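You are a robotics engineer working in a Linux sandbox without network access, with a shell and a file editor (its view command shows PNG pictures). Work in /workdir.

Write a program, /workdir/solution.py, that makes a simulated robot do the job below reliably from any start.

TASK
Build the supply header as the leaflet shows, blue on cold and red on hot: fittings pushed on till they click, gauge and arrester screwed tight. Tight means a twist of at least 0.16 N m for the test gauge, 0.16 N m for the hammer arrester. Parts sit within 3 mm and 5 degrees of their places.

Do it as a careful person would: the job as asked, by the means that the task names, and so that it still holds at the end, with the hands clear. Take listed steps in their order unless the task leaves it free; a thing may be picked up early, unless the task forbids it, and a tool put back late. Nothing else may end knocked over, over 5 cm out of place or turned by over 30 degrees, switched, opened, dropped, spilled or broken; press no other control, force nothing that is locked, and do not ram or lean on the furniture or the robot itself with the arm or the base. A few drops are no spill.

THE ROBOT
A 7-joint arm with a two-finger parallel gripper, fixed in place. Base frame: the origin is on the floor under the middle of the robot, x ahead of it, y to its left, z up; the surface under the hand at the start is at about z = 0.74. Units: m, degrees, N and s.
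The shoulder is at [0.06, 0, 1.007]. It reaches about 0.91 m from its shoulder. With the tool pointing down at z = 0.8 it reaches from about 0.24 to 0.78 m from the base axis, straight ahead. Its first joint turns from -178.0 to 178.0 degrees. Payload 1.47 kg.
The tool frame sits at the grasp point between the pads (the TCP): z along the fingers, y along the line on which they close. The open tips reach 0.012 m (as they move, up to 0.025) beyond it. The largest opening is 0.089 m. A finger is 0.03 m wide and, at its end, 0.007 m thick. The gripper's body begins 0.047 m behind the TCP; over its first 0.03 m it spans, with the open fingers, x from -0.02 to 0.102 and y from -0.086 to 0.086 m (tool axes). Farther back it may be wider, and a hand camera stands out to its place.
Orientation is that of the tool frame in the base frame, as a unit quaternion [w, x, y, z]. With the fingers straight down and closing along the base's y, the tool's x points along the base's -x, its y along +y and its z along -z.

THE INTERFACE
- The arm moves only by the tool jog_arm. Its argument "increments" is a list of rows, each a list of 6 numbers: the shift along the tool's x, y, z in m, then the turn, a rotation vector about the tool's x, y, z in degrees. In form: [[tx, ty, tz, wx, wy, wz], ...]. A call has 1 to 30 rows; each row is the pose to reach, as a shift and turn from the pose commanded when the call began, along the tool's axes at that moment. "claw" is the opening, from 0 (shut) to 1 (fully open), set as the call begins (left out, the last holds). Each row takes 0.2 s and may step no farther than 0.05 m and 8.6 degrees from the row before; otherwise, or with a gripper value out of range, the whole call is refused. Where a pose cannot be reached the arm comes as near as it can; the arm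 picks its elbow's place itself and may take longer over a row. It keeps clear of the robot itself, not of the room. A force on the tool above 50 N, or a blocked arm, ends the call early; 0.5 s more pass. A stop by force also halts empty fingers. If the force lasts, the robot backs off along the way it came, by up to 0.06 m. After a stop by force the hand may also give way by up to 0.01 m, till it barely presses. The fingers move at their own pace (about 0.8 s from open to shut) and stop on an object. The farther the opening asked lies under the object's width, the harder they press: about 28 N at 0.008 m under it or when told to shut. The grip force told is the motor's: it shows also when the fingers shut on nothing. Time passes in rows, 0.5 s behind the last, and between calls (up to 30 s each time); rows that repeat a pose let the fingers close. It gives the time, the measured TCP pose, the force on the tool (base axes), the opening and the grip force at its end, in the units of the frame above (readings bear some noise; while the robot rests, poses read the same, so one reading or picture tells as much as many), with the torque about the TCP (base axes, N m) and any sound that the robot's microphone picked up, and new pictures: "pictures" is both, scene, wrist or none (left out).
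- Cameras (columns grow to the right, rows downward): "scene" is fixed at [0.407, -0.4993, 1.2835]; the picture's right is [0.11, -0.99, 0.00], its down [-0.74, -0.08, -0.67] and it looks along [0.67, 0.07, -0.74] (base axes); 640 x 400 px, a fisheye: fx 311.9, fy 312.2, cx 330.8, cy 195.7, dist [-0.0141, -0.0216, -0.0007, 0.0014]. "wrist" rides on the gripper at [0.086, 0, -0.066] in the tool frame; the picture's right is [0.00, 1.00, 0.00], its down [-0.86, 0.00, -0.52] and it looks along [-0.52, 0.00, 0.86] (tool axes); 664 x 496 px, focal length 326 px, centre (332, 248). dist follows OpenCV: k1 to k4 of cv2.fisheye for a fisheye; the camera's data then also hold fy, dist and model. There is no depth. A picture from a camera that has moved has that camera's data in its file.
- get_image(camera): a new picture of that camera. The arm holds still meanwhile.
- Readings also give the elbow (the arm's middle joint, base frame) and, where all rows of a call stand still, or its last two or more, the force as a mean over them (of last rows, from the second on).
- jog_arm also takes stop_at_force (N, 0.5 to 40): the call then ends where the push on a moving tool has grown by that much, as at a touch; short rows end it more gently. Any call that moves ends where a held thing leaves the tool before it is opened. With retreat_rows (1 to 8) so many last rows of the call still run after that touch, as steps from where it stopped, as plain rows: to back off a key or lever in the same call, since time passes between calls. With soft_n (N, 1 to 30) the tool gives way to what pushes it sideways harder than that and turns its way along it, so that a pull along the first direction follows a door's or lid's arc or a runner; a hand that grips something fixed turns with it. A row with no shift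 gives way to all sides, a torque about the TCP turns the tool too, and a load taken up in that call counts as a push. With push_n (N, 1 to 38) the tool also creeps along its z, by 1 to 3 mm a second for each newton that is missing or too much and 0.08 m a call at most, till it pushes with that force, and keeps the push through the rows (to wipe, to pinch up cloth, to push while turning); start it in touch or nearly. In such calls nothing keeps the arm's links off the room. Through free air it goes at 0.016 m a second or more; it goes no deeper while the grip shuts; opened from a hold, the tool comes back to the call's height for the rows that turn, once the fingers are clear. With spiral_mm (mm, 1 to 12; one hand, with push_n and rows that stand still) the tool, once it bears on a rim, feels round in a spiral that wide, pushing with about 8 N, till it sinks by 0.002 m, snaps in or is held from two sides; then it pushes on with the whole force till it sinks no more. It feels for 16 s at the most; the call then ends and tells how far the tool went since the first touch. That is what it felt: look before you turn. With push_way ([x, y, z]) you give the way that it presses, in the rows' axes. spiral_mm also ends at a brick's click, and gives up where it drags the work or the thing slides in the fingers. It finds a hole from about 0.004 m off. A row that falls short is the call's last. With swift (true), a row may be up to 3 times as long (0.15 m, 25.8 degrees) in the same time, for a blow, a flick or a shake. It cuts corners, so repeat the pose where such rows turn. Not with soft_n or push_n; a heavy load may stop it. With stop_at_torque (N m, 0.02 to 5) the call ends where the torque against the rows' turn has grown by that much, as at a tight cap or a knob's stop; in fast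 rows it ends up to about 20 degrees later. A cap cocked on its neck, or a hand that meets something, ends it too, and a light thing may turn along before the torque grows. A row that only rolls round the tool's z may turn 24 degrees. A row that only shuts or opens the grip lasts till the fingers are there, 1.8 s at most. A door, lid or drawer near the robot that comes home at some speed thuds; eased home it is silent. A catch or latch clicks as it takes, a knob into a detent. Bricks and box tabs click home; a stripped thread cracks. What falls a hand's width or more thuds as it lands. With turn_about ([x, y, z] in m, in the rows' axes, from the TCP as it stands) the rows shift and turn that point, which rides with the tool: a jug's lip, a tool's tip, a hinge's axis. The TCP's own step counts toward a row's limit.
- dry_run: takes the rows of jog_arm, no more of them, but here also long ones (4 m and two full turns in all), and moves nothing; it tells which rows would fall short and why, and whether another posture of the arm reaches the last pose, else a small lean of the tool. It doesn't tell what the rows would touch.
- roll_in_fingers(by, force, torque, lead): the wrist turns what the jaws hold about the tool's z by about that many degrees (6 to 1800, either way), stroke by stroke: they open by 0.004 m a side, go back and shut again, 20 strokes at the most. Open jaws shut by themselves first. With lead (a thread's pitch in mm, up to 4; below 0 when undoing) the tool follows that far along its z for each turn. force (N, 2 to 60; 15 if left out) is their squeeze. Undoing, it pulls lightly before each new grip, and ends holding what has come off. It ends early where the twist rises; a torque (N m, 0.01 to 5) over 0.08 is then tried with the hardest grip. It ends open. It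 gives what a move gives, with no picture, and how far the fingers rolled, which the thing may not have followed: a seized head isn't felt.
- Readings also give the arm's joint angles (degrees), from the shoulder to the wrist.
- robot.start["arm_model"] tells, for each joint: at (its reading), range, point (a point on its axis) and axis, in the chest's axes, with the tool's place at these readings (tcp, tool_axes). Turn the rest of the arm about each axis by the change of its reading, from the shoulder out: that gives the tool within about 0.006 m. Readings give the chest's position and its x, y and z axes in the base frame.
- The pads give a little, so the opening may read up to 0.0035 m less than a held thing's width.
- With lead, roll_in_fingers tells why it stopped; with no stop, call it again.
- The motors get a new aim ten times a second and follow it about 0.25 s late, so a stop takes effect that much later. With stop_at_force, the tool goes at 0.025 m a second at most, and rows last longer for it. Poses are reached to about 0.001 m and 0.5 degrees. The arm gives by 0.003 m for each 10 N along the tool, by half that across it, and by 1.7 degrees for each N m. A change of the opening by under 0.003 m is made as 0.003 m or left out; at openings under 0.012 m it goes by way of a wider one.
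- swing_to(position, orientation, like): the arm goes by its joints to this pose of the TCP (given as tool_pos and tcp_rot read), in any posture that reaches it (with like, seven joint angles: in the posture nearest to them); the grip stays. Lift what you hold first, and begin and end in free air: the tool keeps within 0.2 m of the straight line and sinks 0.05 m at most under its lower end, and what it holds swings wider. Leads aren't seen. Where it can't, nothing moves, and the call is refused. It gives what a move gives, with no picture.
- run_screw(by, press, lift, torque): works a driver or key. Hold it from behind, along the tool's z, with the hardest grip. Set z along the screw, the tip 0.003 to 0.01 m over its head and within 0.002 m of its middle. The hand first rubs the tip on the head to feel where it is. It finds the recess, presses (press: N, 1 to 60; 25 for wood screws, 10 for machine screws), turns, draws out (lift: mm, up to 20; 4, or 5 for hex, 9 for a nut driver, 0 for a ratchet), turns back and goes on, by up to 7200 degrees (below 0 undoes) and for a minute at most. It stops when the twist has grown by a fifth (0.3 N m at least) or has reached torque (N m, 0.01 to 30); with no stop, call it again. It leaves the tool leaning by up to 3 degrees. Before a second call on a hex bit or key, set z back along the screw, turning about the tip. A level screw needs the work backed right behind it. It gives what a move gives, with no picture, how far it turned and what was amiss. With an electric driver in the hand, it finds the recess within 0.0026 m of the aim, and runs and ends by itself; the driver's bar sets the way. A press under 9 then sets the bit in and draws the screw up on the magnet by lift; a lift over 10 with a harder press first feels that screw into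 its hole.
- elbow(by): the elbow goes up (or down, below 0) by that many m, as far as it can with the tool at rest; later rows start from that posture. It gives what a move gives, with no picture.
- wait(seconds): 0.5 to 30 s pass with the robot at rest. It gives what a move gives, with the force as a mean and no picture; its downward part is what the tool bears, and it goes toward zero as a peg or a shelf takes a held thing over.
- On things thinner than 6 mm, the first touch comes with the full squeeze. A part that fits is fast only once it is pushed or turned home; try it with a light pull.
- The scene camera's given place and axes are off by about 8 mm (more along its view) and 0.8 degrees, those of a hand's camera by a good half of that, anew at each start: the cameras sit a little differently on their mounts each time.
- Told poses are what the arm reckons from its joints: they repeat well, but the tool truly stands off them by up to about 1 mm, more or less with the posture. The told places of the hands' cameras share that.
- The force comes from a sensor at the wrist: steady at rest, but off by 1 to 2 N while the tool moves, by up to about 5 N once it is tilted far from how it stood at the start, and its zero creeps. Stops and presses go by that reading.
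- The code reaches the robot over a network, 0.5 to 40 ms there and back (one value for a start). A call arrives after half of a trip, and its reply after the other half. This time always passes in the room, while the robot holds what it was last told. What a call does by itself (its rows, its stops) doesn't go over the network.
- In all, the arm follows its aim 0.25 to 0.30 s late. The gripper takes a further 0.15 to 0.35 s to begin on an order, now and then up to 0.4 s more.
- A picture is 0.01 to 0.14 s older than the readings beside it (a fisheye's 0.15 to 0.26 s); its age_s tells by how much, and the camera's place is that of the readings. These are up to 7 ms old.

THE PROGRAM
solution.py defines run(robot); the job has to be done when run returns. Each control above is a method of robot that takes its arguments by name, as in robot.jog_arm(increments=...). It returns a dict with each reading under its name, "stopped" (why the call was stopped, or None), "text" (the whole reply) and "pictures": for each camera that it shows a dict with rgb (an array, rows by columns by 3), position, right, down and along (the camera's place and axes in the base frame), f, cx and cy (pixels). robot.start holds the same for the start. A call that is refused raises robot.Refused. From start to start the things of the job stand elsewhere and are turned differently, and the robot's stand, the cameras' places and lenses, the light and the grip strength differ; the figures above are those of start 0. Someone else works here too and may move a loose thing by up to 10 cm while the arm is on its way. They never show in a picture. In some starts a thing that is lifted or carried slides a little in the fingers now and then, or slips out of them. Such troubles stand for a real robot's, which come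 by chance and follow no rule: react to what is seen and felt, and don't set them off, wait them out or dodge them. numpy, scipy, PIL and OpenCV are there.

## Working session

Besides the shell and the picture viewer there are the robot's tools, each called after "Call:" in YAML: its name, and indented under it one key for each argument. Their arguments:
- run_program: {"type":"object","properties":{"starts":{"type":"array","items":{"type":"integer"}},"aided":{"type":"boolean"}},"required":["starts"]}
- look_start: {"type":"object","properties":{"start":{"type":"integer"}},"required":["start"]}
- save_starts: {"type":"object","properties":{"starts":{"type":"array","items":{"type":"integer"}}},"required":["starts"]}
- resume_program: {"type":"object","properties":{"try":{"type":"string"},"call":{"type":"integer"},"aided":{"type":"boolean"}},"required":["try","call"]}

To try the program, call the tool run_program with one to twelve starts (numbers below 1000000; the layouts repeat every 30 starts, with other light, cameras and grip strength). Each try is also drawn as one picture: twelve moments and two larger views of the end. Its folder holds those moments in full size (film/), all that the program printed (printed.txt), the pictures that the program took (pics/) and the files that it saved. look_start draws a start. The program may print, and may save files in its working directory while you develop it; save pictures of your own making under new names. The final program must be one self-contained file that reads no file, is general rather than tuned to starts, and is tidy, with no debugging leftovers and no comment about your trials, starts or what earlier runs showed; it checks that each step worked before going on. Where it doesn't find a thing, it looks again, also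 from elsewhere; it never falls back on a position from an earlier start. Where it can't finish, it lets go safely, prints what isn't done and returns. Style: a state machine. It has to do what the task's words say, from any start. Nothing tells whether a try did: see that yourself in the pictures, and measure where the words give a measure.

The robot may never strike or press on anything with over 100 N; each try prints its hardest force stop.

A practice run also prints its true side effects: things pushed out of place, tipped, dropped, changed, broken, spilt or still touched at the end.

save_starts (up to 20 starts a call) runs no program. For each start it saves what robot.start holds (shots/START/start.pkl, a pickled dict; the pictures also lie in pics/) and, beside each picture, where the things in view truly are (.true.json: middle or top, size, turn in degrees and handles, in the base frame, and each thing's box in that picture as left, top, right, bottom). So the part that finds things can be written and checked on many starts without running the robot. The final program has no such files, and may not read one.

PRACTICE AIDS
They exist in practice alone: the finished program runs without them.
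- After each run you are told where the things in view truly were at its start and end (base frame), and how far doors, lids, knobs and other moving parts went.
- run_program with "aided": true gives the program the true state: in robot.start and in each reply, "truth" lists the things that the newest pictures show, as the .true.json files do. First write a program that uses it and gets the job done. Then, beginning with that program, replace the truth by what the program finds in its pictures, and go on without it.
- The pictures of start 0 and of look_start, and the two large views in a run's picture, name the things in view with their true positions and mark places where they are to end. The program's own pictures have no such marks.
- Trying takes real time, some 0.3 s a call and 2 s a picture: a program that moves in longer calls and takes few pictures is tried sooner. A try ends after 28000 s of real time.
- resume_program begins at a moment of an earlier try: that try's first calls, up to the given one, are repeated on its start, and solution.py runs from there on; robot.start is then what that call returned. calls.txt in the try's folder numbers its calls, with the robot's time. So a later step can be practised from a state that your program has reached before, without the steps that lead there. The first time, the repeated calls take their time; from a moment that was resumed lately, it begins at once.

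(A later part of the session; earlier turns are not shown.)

```bash
cd /workdir; grep "##" runs/022_*/trace.txt | cut -c1-220
```

```text
runs/022_start30/trace.txt:[44] ## found 16 parts
runs/022_start30/trace.txt:[147] ## 1: the hammer arrester is on
runs/022_start30/trace.txt:[178] ## 2: the test gauge is on
runs/022_start30/trace.txt:[212] ## 3: the end cap is on
runs/022_start30/trace.txt:[244] ## 4: the end cap is on
runs/022_start30/trace.txt:[337] ## 5: the blue valve is on
runs/022_start30/trace.txt:[407] ## 6: the blue valve is on
runs/022_start30/trace.txt:[496] ## 7: the red valve is on
runs/022_start30/trace.txt:[563] ## 8: the red valve is on
runs/022_start30/trace.txt:[598] ## 9: the blue tail is on
runs/022_start30/trace.txt:[630] ## 10: the blue tail is on
runs/022_start30/trace.txt:[663] ## 11: the red tail is on
runs/022_start30/trace.txt:[697] ## 12: the red tail is on
runs/022_start30/trace.txt:[731] ## 13: the end cap is on
runs/022_start30/trace.txt:[765] ## 14: the end cap is on
runs/022_start30/trace.txt:[795] ## 15: the end cap is on
runs/022_start30/trace.txt:[827] ## 16: the end cap is on
runs/022_start30/trace.txt:[830] ## the header is built
runs/022_start34/trace.txt:[40] ## found 16 parts
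runs/022_start34/trace.txt:[126] ## the part has left the fingers
runs/022_start34/trace.txt:[243] ## 1: the hammer arrester is on
runs/022_start34/trace.txt:[296] ## 2: the test gauge is on
runs/022_start34/trace.txt:[328] ## 3: the end cap is on
runs/022_start34/trace.txt:[362] ## 4: the end cap is on
runs/022_start34/trace.txt:[377] ## the part has left the fingers
runs/022_start34/trace.txt:[462] ## the blue valve didn't go on
runs/022_start34/trace.txt:[525] ## the part has left the fingers
runs/022_start34/trace.txt:[566] ## stopped in row 18: the force on the tool changed by as much as was asked; the commanded pose now lies on the row's line, as far along as the tool got
runs/022_start34/trace.txt:[611] ## the blue valve is not as it was
runs/022_start34/trace.txt:[679] ## 5: the blue valve is on
runs/022_start34/trace.txt:[747] ## 6: the blue valve is on
runs/022_start34/trace.txt:[785] ## stopped in row 13: the held thing left the tool; the commanded pose is now the measured one
runs/022_start34/trace.txt:[891] ## 7: the red valve is on
runs/022_start34/trace.txt:[958] ## 8: the red valve is on
runs/022_start34/trace.txt:[996] ## the blue tail may not be fast
runs/022_start34/trace.txt:[1090] ## the blue tail may not be fast
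runs/022_start34/trace.txt:[1181] ## the blue tail may not be fast
runs/022_start34/trace.txt:[1272] ## 9: the blue tail is on
runs/022_start34/trace.txt:[1305] ## 10: the blue tail is on
runs/022_start34/trace.txt:[1339] ## 11: the red tail is on
runs/022_start34/trace.txt:[1373] ## 12: the red tail is on
runs/022_start34/trace.txt:[1406] ## 13: the end cap is on
runs/022_start34/trace.txt:[1437] ## 14: the end cap is on
runs/022_start34/trace.txt:[1469] ## 15: the end cap is on
runs/022_start34/trace.txt:[1501] ## 16: the end cap is on
runs/022_start34/trace.txt:[1504] ## the header is built
runs/022_start40/trace.txt:[43] ## found 16 parts
runs/022_start40/trace.txt:[125] ## 1: the hammer arrester is on
runs/022_start40/trace.txt:[156] ## 2: the test gauge is on
runs/022_start40/trace.txt:[189] ## 3: the end cap is on
runs/022_start40/trace.txt:[224] ## 4: the end cap is on
runs/022_start40/trace.txt:[297] ## the blue valve didn't go on
runs/022_start40/trace.txt:[391] ## 5: the blue valve is on
runs/022_start40/trace.txt:[484] ## 6: the blue valve is on
runs/022_start40/trace.txt:[528] ## 7: the red valve is on
runs/022_start40/trace.txt:[600] ## 8: the red valve is on
runs/022_start40/trace.txt:[633] ## 9: the blue tail is on
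runs/022_start40/trace.txt:[664] ## 10: the blue tail is on
runs/022_start40/trace.txt:[698] ## 11: the red tail is on
runs/022_start40/trace.txt:[729] ## 12: the red tail is on
runs/022_start40/trace.txt:[740] ## the part has left the fingers
runs/022_start40/trace.txt:[832] ## 13: the end cap is on
runs/022_start40/trace.txt:[865] ## 14: the end cap is on
runs/022_start40/trace.txt:[899] ## 15: the end cap is on
runs/022_start40/trace.txt:[955] ## 16: the end cap is on
runs/022_start40/trace.txt:[958] ## the header is built
runs/022_start54/trace.txt:[43] ## found 16 parts
runs/022_start54/trace.txt:[129] ## the part has left the fingers
runs/022_start54/trace.txt:[177] ## the hammer arrester sits askew in the fingers
runs/022_start54/trace.txt:[257] ## 1: the hammer arrester is on
runs/022_start54/trace.txt:[314] ## 2: the test gauge is on
runs/022_start54/trace.txt:[346] ## 3: the end cap is on
runs/022_start54/trace.txt:[361] ## the part has left the fingers
runs/022_start54/trace.txt:[431] ## 4: the end cap is on
runs/022_start54/trace.txt:[475] ## 5: the blue valve is on
runs/022_start54/trace.txt:[569] ## 6: the blue valve is on
runs/022_start54/trace.txt:[654] ## 7: the red valve is on
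runs/022_start54/trace.txt:[724] ## 8: the red valve is on
runs/022_start54/trace.txt:[754] ## 9: the blue tail is on
runs/022_start54/trace.txt:[787] ## 10: the blue tail is on
runs/022_start54/trace.txt:[819] ## 11: the red tail is on
runs/022_start54/trace.txt:[850] ## 12: the red tail is on
runs/022_start54/trace.txt:[883] ## 13: the end cap is on
runs/022_start54/trace.txt:[895] ## stopped in row 1: the arm was blocked (forearm on something outside); the commanded pose is now the measured one
runs/022_start54/trace.txt:[981] ## 14: the end cap is on
runs/022_start54/trace.txt:[991] ## the jaws didn't close squarely on the end cap
runs/022_start54/trace.txt:[1059] ## 15: the end cap is on
runs/022_start54/trace.txt:[1091] ## 16: the end cap is on
runs/022_start54/trace.txt:[1094] ## the header is built
runs/022_start61/trace.txt:[43] ## found 16 parts
runs/022_start61/trace.txt:[125] ## 1: the hammer arrester is on
runs/022_start61/trace.txt:[179] ## 2: the test gauge is on
runs/022_start61/trace.txt:[213] ## 3: the end cap is on
runs/022_start61/trace.txt:[243] ## 4: the end cap is on
runs/022_start61/trace.txt:[312] ## 5: the blue valve is on
runs/022_start61/trace.txt:[408] ## 6: the blue valve is on
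runs/022_start61/trace.txt:[495] ## 7: the red valve is on
runs/022_start61/trace.txt:[565] ## 8: the red valve is on
runs/022_start61/trace.txt:[599] ## 9: the blue tail is on
runs/022_start61/trace.txt:[635] ## 10: the blue tail is on
runs/022_start61/trace.txt:[667] ## 11: the red tail is on
runs/022_start61/trace.txt:[699] ## 12: the red tail is on
runs/022_start61/trace.txt:[731] ## 13: the end cap is on
runs/022_start61/trace.txt:[765] ## 14: the end cap is on
runs/022_start61/trace.txt:[775] ## the jaws didn't close squarely on the end cap
runs/022_start61/trace.txt:[846] ## 15: the end cap is on
runs/022_start61/trace.txt:[880] ## 16: the end cap is on
runs/022_start61/trace.txt:[883] ## the header is built
runs/022_start69/trace.txt:[41] ## found 16 parts
runs/022_start69/trace.txt:[52] ## the jaws didn't close squarely on the hammer arrester
runs/022_start69/trace.txt:[138] ## the hammer arrester didn't go on
runs/022_start69/trace.txt:[217] ## 1: the hammer arrester is on
runs/022_start69/trace.txt:[247] ## 2: the test gauge is on
runs/022_start69/trace.txt:[280] ## 3: the end cap is on
runs/022_start69/trace.txt:[312] ## 4: the end cap is on
runs/022_start69/trace.txt:[406] ## 5: the blue valve is on
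runs/022_start69/trace.txt:[499] ## 6: the blue valve is on
runs/022_start69/trace.txt:[593] ## 7: the red valve is on
runs/022_start69/trace.txt:[688] ## 8: the red valve is on
runs/022_start69/trace.txt:[721] ## 9: the blue tail is on
runs/022_start69/trace.txt:[753] ## 10: the blue tail is on
runs/022_start69/trace.txt:[786] ## 11: the red tail is on
runs/022_start69/trace.txt:[818] ## 12: the red tail is on
runs/022_start69/trace.txt:[851] ## 13: the end cap is on
runs/022_start69/trace.txt:[884] ## 14: the end cap is on
runs/022_start69/trace.txt:[897] ## the part has left the fingers
runs/022_start69/trace.txt:[966] ## 15: the end cap is on
runs/022_start69/trace.txt:[998] ## 16: the end cap is on
runs/022_start69/trace.txt:[1001] ## the header is built
runs/022_start79/trace.txt:[43] ## found 16 parts
runs/022_start79/trace.txt:[128] ## 1: the hammer arrester is on
runs/022_start79/trace.txt:[159] ## 2: the test gauge is on
runs/022_start79/trace.txt:[190] ## 3: the end cap is on
runs/022_start79/trace.txt:[223] ## 4: the end cap is on
runs/022_start79/trace.txt:[316] ## 5: the blue valve is on
runs/022_start79/trace.txt:[432] ## 6: the blue valve is on
runs/022_start79/trace.txt:[524] ## 7: the red valve is on
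runs/022_start79/trace.txt:[594] ## 8: the red valve is on
runs/022_start79/trace.txt:[627] ## 9: the blue tail is on
runs/022_start79/trace.txt:[661] ## 10: the blue tail is on
runs/022_start79/trace.txt:[692] ## 11: the red tail is on
runs/022_start79/trace.txt:[727] ## 12: the red tail is on
runs/022_start79/trace.txt:[761] ## 13: the end cap is on
runs/022_start79/trace.txt:[792] ## 14: the end cap is on
runs/022_start79/trace.txt:[820] ## 15: the end cap is on
runs/022_start79/trace.txt:[852] ## 16: the end cap is on
runs/022_start79/trace.txt:[855] ## the header is built
runs/022_start83/trace.txt:[41] ## found 16 parts
runs/022_start83/trace.txt:[102] ## 1: the hammer arrester is on
runs/022_start83/trace.txt:[135] ## 2: the test gauge is on
runs/022_start83/trace.txt:[167] ## 3: the end cap is on
runs/022_start83/trace.txt:[199] ## 4: the end cap is on
runs/022_start83/trace.txt:[293] ## 5: the blue valve is on
runs/022_start83/trace.txt:[368] ## 6: the blue valve is on
runs/022_start83/trace.txt:[456] ## 7: the red valve is on
runs/022_start83/trace.txt:[467] ## stopped in row 1: the held thing left the tool; the commanded pose is now the measured one
runs/022_start83/trace.txt:[632] ## 8: the red valve is on
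runs/022_start83/trace.txt:[667] ## 9: the blue tail is on
runs/022_start83/trace.txt:[699] ## 10: the blue tail is on
runs/022_start83/trace.txt:[731] ## 11: the red tail is on
runs/022_start83/trace.txt:[764] ## 12: the red tail is on
runs/022_start83/trace.txt:[798] ## 13: the end cap is on
runs/022_start83/trace.txt:[830] ## 14: the end cap is on
runs/022_start83/trace.txt:[863] ## 15: the end cap is on
runs/022_start83/trace.txt:[897] ## 16: the end cap is on
runs/022_start83/trace.txt:[900] ## the header is built
runs/022_start85/trace.txt:[40] ## found 16 parts
runs/022_start85/trace.txt:[53] ## the part has left the fingers
runs/022_start85/trace.txt:[147] ## 1: the hammer arrester is on
runs/022_start85/trace.txt:[179] ## 2: the test gauge is on
runs/022_start85/trace.txt:[211] ## 3: the end cap is on
runs/022_start85/trace.txt:[244] ## 4: the end cap is on
runs/022_start85/trace.txt:[338] ## 5: the blue valve is on
runs/022_start85/trace.txt:[408] ## 6: the blue valve is on
runs/022_start85/trace.txt:[516] ## 7: the red valve is on
runs/022_start85/trace.txt:[586] ## 8: the red valve is on
runs/022_start85/trace.txt:[620] ## 9: the blue tail is on
runs/022_start85/trace.txt:[654] ## 10: the blue tail is on
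runs/022_start85/trace.txt:[688] ## 11: the red tail is on
runs/022_start85/trace.txt:[720] ## 12: the red tail is on
runs/022_start85/trace.txt:[752] ## 13: the end cap is on
runs/022_start85/trace.txt:[783] ## 14: the end cap is on
runs/022_start85/trace.txt:[814] ## 15: the end cap is on
runs/022_start85/trace.txt:[847] ## 16: the end cap is on
runs/022_start85/trace.txt:[850] ## the header is built
runs/022_start87/trace.txt:[40] ## found 16 parts
runs/022_start87/trace.txt:[100] ## the part has left the fingers
runs/022_start87/trace.txt:[166] ## 1: the hammer arrester is on
runs/022_start87/trace.txt:[198] ## 2: the test gauge is on
runs/022_start87/trace.txt:[231] ## 3: the end cap is on
runs/022_start87/trace.txt:[260] ## 4: the end cap is on
runs/022_start87/trace.txt:[353] ## 5: the blue valve is on
runs/022_start87/trace.txt:[452] ## 6: the blue valve is on
runs/022_start87/trace.txt:[559] ## 7: the red valve is on
runs/022_start87/trace.txt:[680] ## 8: the red valve is on
runs/022_start87/trace.txt:[713] ## 9: the blue tail is on
runs/022_start87/trace.txt:[746] ## 10: the blue tail is on
runs/022_start87/trace.txt:[778] ## 11: the red tail is on
runs/022_start87/trace.txt:[809] ## 12: the red tail is on
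runs/022_start87/trace.txt:[842] ## 13: the end cap is on
runs/022_start87/trace.txt:[876] ## 14: the end cap is on
runs/022_start87/trace.txt:[909] ## 15: the end cap is on
runs/022_start87/trace.txt:[942] ## 16: the end cap is on
runs/022_start87/trace.txt:[945] ## the header is built
runs/022_start89/trace.txt:[43] ## found 16 parts
runs/022_start89/trace.txt:[146] ## 1: the hammer arrester is on
runs/022_start89/trace.txt:[178] ## 2: the test gauge is on
runs/022_start89/trace.txt:[212] ## 3: the end cap is on
runs/022_start89/trace.txt:[244] ## 4: the end cap is on
runs/022_start89/trace.txt:[334] ## 5: the blue valve is on
runs/022_start89/trace.txt:[427] ## 6: the blue valve is on
runs/022_start89/trace.txt:[533] ## 7: the red valve is on
runs/022_start89/trace.txt:[604] ## 8: the red valve is on
runs/022_start89/trace.txt:[637] ## 9: the blue tail is on
runs/022_start89/trace.txt:[669] ## 10: the blue tail is on
runs/022_start89/trace.txt:[701] ## 11: the red tail is on
runs/022_start89/trace.txt:[732] ## 12: the red tail is on
runs/022_start89/trace.txt:[767] ## 13: the end cap is on
runs/022_start89/trace.txt:[801] ## 14: the end cap is on
runs/022_start89/trace.txt:[834] ## 15: the end cap is on
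runs/022_start89/trace.txt:[866] ## 16: the end cap is on
runs/022_start89/trace.txt:[869] ## the header is built
```

```bash
cd /workdir; cat src/10_geometry.py src/20_solid.py src/30_things.py
```

```text
"""Builds the supply header: finds the parts with the wrist camera, stands up those that lie,
sets each on its seat in the leaflet's order, and screws it tight or presses it till it clicks."""
from contextlib import suppress
from dataclasses import dataclass
from functools import cache

import cv2
import numpy as np
from scipy.spatial.transform import Rotation

MM = 0.001
TABLE_Z = 0.74
X, Y, Z = np.eye(3)


# ---------------------------------------------------------------- poses (4 x 4, singly or stacked)

def shift(*offset):
    offset = np.asarray(offset[0] if len(offset) == 1 else offset, float)
    pose = np.tile(np.eye(4), offset.shape[:-1] + (1, 1))
    pose[..., :3, 3] = offset
    return pose


def turn(axis, degrees=1.0):
    """Turn about axis by degrees times the axis' length."""
    vector = np.asarray(degrees, float)[..., None] * np.asarray(axis, float)
    pose = np.tile(np.eye(4), vector.shape[:-1] + (1, 1))
    matrices = Rotation.from_rotvec(vector.reshape(-1, 3), degrees=True).as_matrix()
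    pose[..., :3, :3] = matrices.reshape(vector.shape[:-1] + (3, 3))
    return pose


def nudge(step):
    """The pose of a step given as three shifts in m and three turns in degrees."""
    step = np.asarray(step, float)
    return shift(step[..., :3]) @ turn(step[..., 3:])


def step_of(pose):
    return np.r_[pose[:3, 3], Rotation.from_matrix(pose[:3, :3]).as_rotvec(degrees=True)]


def inverse(pose):
    return np.linalg.inv(pose)


def carry(pose, points):
    return points @ np.swapaxes(pose[..., :3, :3], -1, -2) + pose[..., None, :3, 3]


def place_of(pose):
    return pose[..., :3, 3]


def norm(vectors):
    return np.linalg.norm(vectors, axis=-1)


def unit(vectors):
    return vectors / np.maximum(norm(vectors)[..., None], 1e-12)


def angle_between(a, b):
    return np.degrees(np.arccos(np.clip((unit(a) * unit(b)).sum(-1), -1, 1)))


def heading(vector):
    return np.degrees(np.arctan2(vector[..., 1], vector[..., 0]))


def wrapped(degrees):
    return (degrees + 180) % 360 - 180


def grid(*ranges):
    return np.stack(np.meshgrid(*ranges, indexing="ij"), -1).reshape(-1, len(ranges))


def all_products(first, second):
    return (first.reshape(-1, 1, 4, 4) @ second.reshape(1, -1, 4, 4)).reshape(-1, 4, 4)


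# ---------------------------------------------------------------- shapes

GREY, DARK, WHITE, BRASS, COPPER, RED, BLUE, WOOD, ANY = range(9)


@dataclass
class Solid:
    """A union of boxes and tapered rods. size: half edges, or the two end radii and half length.
    Only pieces that are marked exact lend their outline to a fit."""
    frame: np.ndarray
    size: np.ndarray
    is_box: np.ndarray
    colour: np.ndarray
    exact: np.ndarray

    def at(self, pose):
        return Solid(pose @ self.frame, self.size, self.is_box, self.colour, self.exact)

    def __add__(self, other):
        return Solid(*(np.concatenate(pair) for pair in zip(vars(self).values(), vars(other).values())))

    def only(self, which):
        return Solid(*(field[which] for field in vars(self).values()))

    def painted(self, colour):
        return Solid(self.frame, self.size, self.is_box, np.full_like(self.colour, colour), self.exact)

    def cast(self, eye, rays):
        """Distance along each ray to the first piece that it meets, and that piece (-1: none)."""
        depth, piece = np.full(len(rays), np.inf), np.full(len(rays), -1)
        for i, (frame, (a, b, half)) in enumerate(zip(self.frame, self.size)):
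            o = (eye - frame[:3, 3]) @ frame[:3, :3]
            radius = norm(self.size[i])
            near = np.flatnonzero(rays @ (frame[:3, 3] - eye) > np.sqrt(o @ o - radius ** 2)
                                  if o @ o > radius ** 2 else np.ones(len(rays)))
            d = rays[near] @ frame[:3, :3] + 1e-12
            sides = np.sort([(-self.size[i] - o) / d, (self.size[i] - o) / d], axis=0)
            if self.is_box[i]:
                enter, leave = sides[0].max(1), sides[1].min(1)
            else:
                slope = (b - a) / (2 * half)
                level, growth = (a + b) / 2 + slope * o[2], slope * d[:, 2]
                square = d[:, 0] ** 2 + d[:, 1] ** 2 - growth ** 2
                linear = d[:, :2] @ o[:2] - level * growth
                spread = linear ** 2 - square * (o[:2] @ o[:2] - level ** 2)
                root = np.sqrt(np.maximum(spread, 0))
                enter = np.where((square < 0) & (growth < 0), -np.inf, (-linear - root) / square)
                leave = np.where((square < 0) & (growth > 0), np.inf, (-linear + root) / square)
                enter = np.maximum(enter, sides[0][:, 2])
                leave = np.where(spread < 0, -np.inf, np.minimum(leave, sides[1][:, 2]))
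            first = (enter < leave) & (enter > 0) & (enter < depth[near])
            depth[near[first]], piece[near[first]] = enter[first], i
        return depth, piece

    def distance(self, points, limit=0.04):
        """Distance from each point to the nearest piece, negative inside, and no more than limit."""
        flat = points.reshape(-1, 3)
        x, y, z = flat.T.copy()
        nearest = np.full(len(flat), limit)
        halves = np.where(self.is_box[:, None], self.size, self.size[:, [0, 0, 2]].clip(self.size[:, [1, 1, 2]]))
        extents = (abs(self.frame[:, :3, :3]) @ halves[..., None])[..., 0] + limit
        lows, highs = place_of(self.frame) - extents, place_of(self.frame) + extents
        first, last = np.array([(a.min(initial=9), a.max(initial=-9)) for a in (x, y, z)]).T
        for i in np.flatnonzero(((lows < last) & (highs > first)).all(1)):
            near = np.flatnonzero((z < highs[i, 2]) & (x > lows[i, 0]) & (x < highs[i, 0]))
            near = near[(y[near] > lows[i, 1]) & (y[near] < highs[i, 1])]
            out = abs((np.c_[x[near], y[near], z[near]] - place_of(self.frame[i])) @ self.frame[i, :3, :3]).T
            if not self.is_box[i]:
                out[:2] = np.hypot(out[0], out[1]), -np.ones(len(near))
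            out -= halves[i][:, None]
            nearest[near] = np.minimum(nearest[near], norm(np.maximum(out, 0).T) + np.minimum(out.max(0), 0))
        return nearest.reshape(points.shape[:-1])

    def outline(self, eye, spacing):
        """Points on the rims, edges and flanks that may show as an outline: places, directions, pieces."""
        places, ways, pieces = [], [], []
        for i in np.flatnonzero(self.exact):
            frame, (a, b, half), lines, curves = self.frame[i], self.size[i], [], []
            if self.is_box[i]:
                corners = grid(*[(-1, 1)] * 3) * self.size[i]
                lines = [(corners[j], corners[j + bit]) for j in range(8) for bit in (1, 2, 4) if not j & bit]
            else:
                for radius, z in ((a, -half), (b, half)):
                    t = np.linspace(0, 2 * np.pi, max(12, int(2 * np.pi * radius / spacing)), endpoint=False)
                    curves.append((np.c_[radius * np.cos(t), radius * np.sin(t), z + 0 * t],
                                   np.c_[-np.sin(t), np.cos(t), 0 * t]))
                o = (eye - frame[:3, 3]) @ frame[:3, :3]
                cosine = ((a + b) / 2 + (b - a) / (2 * half) * o[2]) / norm(o[:2])
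                if abs(cosine) < 1:
                    for t in np.arctan2(o[1], o[0]) + np.arccos(cosine) * np.array([-1, 1]):
                        side = np.array([np.cos(t), np.sin(t), 0])
                        lines.append((a * side - half * Z, b * side + half * Z))
            for start, end in lines:
                count = int(np.clip(round(norm(end - start) / spacing), 0, 60))
                t = (np.arange(count)[:, None] + 0.5) / max(count, 1)
                curves.append((start + t * (end - start), unit(end - start) + 0 * t))
            for points, directions in curves:
                places.append(carry(frame, points))
                ways.append(directions @ frame[:3, :3].T)
                pieces.append(np.full(len(points), i))
        return np.concatenate(places), np.concatenate(ways), np.concatenate(pieces)

    def skin(self, spacing):
        """Even samples of the outer surface: places, outward normals as long as the area, colours."""
        places, normals, colours = [], [], []
        for i, (frame, size) in enumerate(zip(self.frame, self.size)):
            (a, b, half), patches = size, []
            if self.is_box[i]:
                counts = np.maximum(1, np.round(2 * size / spacing)).astype(int)
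                for axis, sign in grid(range(3), (-1, 1)):
                    ticks = [[sign] if k == axis else (2 * np.arange(n) + 1) / n - 1 for k, n in enumerate(counts)]
                    points = grid(*ticks) * size
                    area = 4 * size.prod() / size[axis] / len(points)
                    patches.append((points, np.tile(sign * area * np.eye(3)[axis], (len(points), 1))))
            else:
                for (r0, z0), (r1, z1) in (((0, -half), (a, -half)), ((a, -half), (b, half)), ((b, half), (0, half))):
                    rings = max(1, round(np.hypot(r1 - r0, z1 - z0) / spacing))
                    for k in range(rings):
                        r, z = r0 + (r1 - r0) * (k + 0.5) / rings, z0 + (z1 - z0) * (k + 0.5) / rings
                        count = max(3, round(2 * np.pi * r / spacing))
                        t = 2 * np.pi * (np.arange(count) + k / 2) / count
                        side = np.c_[np.cos(t), np.sin(t), 0 * t]
                        patches.append((r * side + z * Z,
                                        ((z1 - z0) * side + (r0 - r1) * Z) * 2 * np.pi * r / count / rings))
            places.append(carry(frame, np.concatenate([p for p, _ in patches])))
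            normals.append(np.concatenate([n for _, n in patches]) @ frame[:3, :3].T)
            colours.append(np.full(len(places[-1]), self.colour[i]))
        places, normals, colours = map(np.concatenate, (places, normals, colours))
        outer = self.distance(places + 0.05 * MM * unit(normals)) > 0
        return places[outer], normals[outer], colours[outer]


def box(xs, ys, zs, colour, exact=True):
    """A box from its spans in mm."""
    spans = np.array([xs, ys, zs]) * MM
    return Solid(shift(spans.mean(1))[None], abs(np.diff(spans).T) / 2,
                 np.array([True]), np.array([colour]), np.array([exact]))


def rod(z0, z1, r0, colour, r1=None, exact=True):
    """A rod along z from its ends and radii in mm."""
    size = np.array([[r0, r0 if r1 is None else r1, (z1 - z0) / 2]]) * MM
    return Solid(shift(0, 0, (z0 + z1) / 2 * MM)[None], size,
                 np.array([False]), np.array([colour]), np.array([exact]))


def union(*solids):
    return sum(solids[1:], solids[0])


# ---------------------------------------------------------------- the things of the job
# A part's frame lies in the middle of its lower end, z up its axis, a valve's lever towards x.
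# The board's frame lies on the table under its middle, x from the hot pipe to the cold one.

def valve_shape(colour):
    lever = union(*[rod(25.5, 57.8, 4.2, colour).at(shift(22.8 * MM, y * MM, 0)) for y in (-3.3, 3.3)],
                  box((18.7, 26.9), (-3.3, 3.3), (25.6, 57.7), colour, exact=False))
    return union(rod(0, 4, 11.8, WHITE), rod(4, 14.5, 12.65, BRASS), rod(14.5, 47.5, 12.3, BRASS, exact=False),
                 rod(47.5, 57.8, 12.65, BRASS), rod(57.8, 62, 11.5, colour), rod(-0.1, 62.1, 8.5, ANY, exact=False),
                 rod(12, 20, 4, BRASS, exact=False).at(shift(0, 0, 31 * MM) @ turn(Y, 90)), lever)


def tail_shape(colour):
    return union(rod(0, 21, 7.8, colour), rod(21, 23.5, 7.8, DARK, exact=False), rod(23.5, 79.2, 7.8, colour))


CAP = union(rod(0, 3.6, 11.9, WHITE), rod(3.6, 17, 12.55, BRASS), rod(17, 22, 12.55, BRASS, 11.5),
            rod(22, 25.7, 11.5, BRASS), rod(25.7, 27.7, 11.5, BRASS, 9.8), rod(-0.1, 1, 8.5, ANY, exact=False))
ARRESTER = union(rod(0, 16, 14.3, BRASS, exact=False), rod(16, 24, 12.1, COPPER, 13.9), rod(24, 50, 13.9, COPPER),
                 rod(50, 76, 14.6, WHITE), rod(76, 90.5, 13.9, COPPER), rod(90.5, 100, 13.9, COPPER, 10.7))
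GAUGE = union(rod(0, 26.4, 11, BRASS, exact=False), rod(26.4, 47.5, 24.7, DARK), rod(47, 47.7, 22.6, WHITE))


def manifold(colour, side):
    """One pipe with its clamps and outlets; the other is the same, turned end for end."""
    lying = shift(0, 0, 32 * MM) @ turn(X, -90)
    pipe = union(rod(-147, 147, 14.3, COPPER), rod(147, 162, 15.3, COPPER), rod(-162, -147, 15.3, COPPER),
                 rod(162, 171, 13, BRASS, exact=False), rod(171, 178, 10, BRASS, exact=False)).at(lying)
    stub = union(rod(40, 50, 10, COPPER), rod(50, 79.5, 8, COPPER))
    stud = union(rod(36, 60, 12 - side, BRASS, exact=False), rod(60, 71.5, 8.4 - 1.9 * side, BRASS))
    return union(pipe, stud.at(shift(0, -120 * MM * side, 0)),
                 *[stub.at(shift(0, y * MM * side, 0)) for y in (115, 40, -35)],
                 *[box((-20, 20), (y - 7, y + 7), (12, 52), colour, exact=False) for y in (-77.5, 77.5)],
                 box((27 * side, 43 * side), (-25, 25), (12, 12.2), colour)).at(shift(40 * MM * side, 0, 0))


BOARD = union(box((-88, 88), (-175, 175), (0, 12), WOOD), manifold(BLUE, 1), manifold(RED, -1))
RACK = box((-25, 25), (-75, 75), (0, 17), WOOD)
PLATE_TOP, RACK_FLOOR = 0.012, 0.005
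LEAFLET = box((0, 4), (-210, 210), (0, 300), WHITE).at(turn(Y, 30))
TABLE = box((-3000, 3000), (-3000, 3000), (-50, 0), GREY, exact=False).at(shift(0, 0, TABLE_Z))
WORKTOP = union(box((-370, 420), (-595, 595), (-50, 0), GREY, exact=False),
                box((-3000, 3000), (-3000, 3000), (-50, -1), ANY, exact=False),
                box((440, 500), (-1500, 1500), (0, 700), ANY, exact=False))

CAMERA = shift(0.0865, 0, -0.0655) @ turn(Y, -31) @ turn(Z, 90)
FULL_OPENING = 0.089


def tip_reach(opening):
    """How far the finger tips stand beyond the TCP; they swing on links 55 mm long."""
    return np.sqrt(0.055 ** 2 - (opening / 2 - 0.009) ** 2) - 0.030


def fingers(opening):
    finger = union(box((-15, 15), (0, 7), (-16, 0), DARK), box((-15, 15), (0, 10), (-44, -16), DARK),
                   box((-15, 15), (2, 18), (-52, -44), DARK), box((-16, 16), (4, 41), (-76, -52), DARK))
    finger = finger.at(shift(0, opening / 2, tip_reach(opening)))
    return finger + finger.at(turn(Z, 180))


@dataclass(eq=False)
class Kind:
    name: str
    shape: Solid
    length: float
    radius: float
    colour: int              # what shows most of it
    span: tuple              # the stretch of its axis that the fingers can hold
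    lever: float = 0.0       # how far the lever stands out beyond the body
    lead: float = 0.0        # pitch in mm if it is screwed on

    def __post_init__(self):
        self.skin = self.shape.skin(self.radius / 1.6)
        self.fine_skin = self.shape.skin(self.radius / 4)
        self.finest_skin = self.shape.skin(self.radius / 8)

    def resting_poses(self):
        """The ways it can rest on the table, with its middle over the origin; the usual ones first."""
        spins = turn(Z, np.arange(0, 360, 15.0))
        ends = spins if self.lever else spins[:1]
        middle = shift(0, 0, -self.length / 2)
        standing = shift(0, 0, TABLE_Z + self.length / 2) @ ends
        lying = shift(0, 0, TABLE_Z + self.radius) @ spins @ turn(X, 90)
        rolls = (-11, 191) if self.lever else (0,)
        return [standing @ middle, *[lying @ turn(Z, roll) @ middle for roll in rolls],
                standing @ turn(X, 180) @ middle]


END_CAP = Kind("end cap", CAP, 0.028, 0.013, BRASS, (0.004, 0.027))
TEST_GAUGE = Kind("test gauge", GAUGE, 0.048, 0.025, WHITE, (0.026, 0.048), lead=1.8)
HAMMER_ARRESTER = Kind("hammer arrester", ARRESTER, 0.102, 0.0145, COPPER, (0.016, 0.094), lead=1.8)
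BLUE_VALVE = Kind("blue valve", valve_shape(BLUE), 0.062, 0.013, BRASS, (0.023, 0.058), lever=0.014)
RED_VALVE = Kind("red valve", valve_shape(RED), 0.062, 0.013, BRASS, (0.023, 0.058), lever=0.014)
BLUE_TAIL = Kind("blue tail", tail_shape(BLUE), 0.080, 0.008, BLUE, (0.024, 0.080))
RED_TAIL = Kind("red tail", tail_shape(RED), 0.080, 0.008, RED, (0.024, 0.080))
KINDS = (END_CAP, TEST_GAUGE, HAMMER_ARRESTER, BLUE_VALVE, RED_VALVE, BLUE_TAIL, RED_TAIL)


@dataclass(eq=False)
class Part:
    kind: Kind
    pose: np.ndarray

    @property
    def solid(self):
        return self.kind.shape.at(self.pose)

    @property
    def middle(self):
        return place_of(self.pose) + self.pose[:3, 2] * self.kind.length / 2

    @property
    def tilt(self):
        return angle_between(self.pose[:3, 2], Z)

    @property
    def lies(self):
        return 45 < self.tilt < 135

    def change_from(self, earlier):
        """The slide and turn on the table that take an earlier pose of this part to its present one."""
        axis = 2 if self.lies else 0
        spin = heading(self.pose[:3, axis]) - heading(earlier.pose[:3, axis]) if self.lies or self.kind.lever else 0
        return shift(self.middle) @ turn(Z, spin) @ shift(-earlier.middle)


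@dataclass
class Seat:
    """Where a part is to end: the place of its lower end on the board, in mm."""
    kind: Kind
    place: tuple
    depth: float = 0.018     # how far it goes down from the rim that it first meets

    def pose(self, board):
        return board @ shift(np.array(self.place) * MM) @ turn(Z, 180)


OUTLETS = (((40, 115), BLUE_VALVE, BLUE_TAIL), ((40, 40), BLUE_VALVE, BLUE_TAIL),
           ((-40, -115), RED_VALVE, RED_TAIL), ((-40, -40), RED_VALVE, RED_TAIL))
SEATS = (Seat(HAMMER_ARRESTER, (-40, 120, 62), 0.010), Seat(TEST_GAUGE, (40, -120, 62), 0.010),
         Seat(END_CAP, (40, -35, 62)), Seat(END_CAP, (-40, 35, 62)),
         *[Seat(valve, (*at, 62)) for at, valve, _ in OUTLETS],
         *[Seat(tail, (*at, 104), 0.020) for at, _, tail in OUTLETS],
         *[Seat(END_CAP, (*at, 164), 0.020) for at, _, _ in OUTLETS])
```

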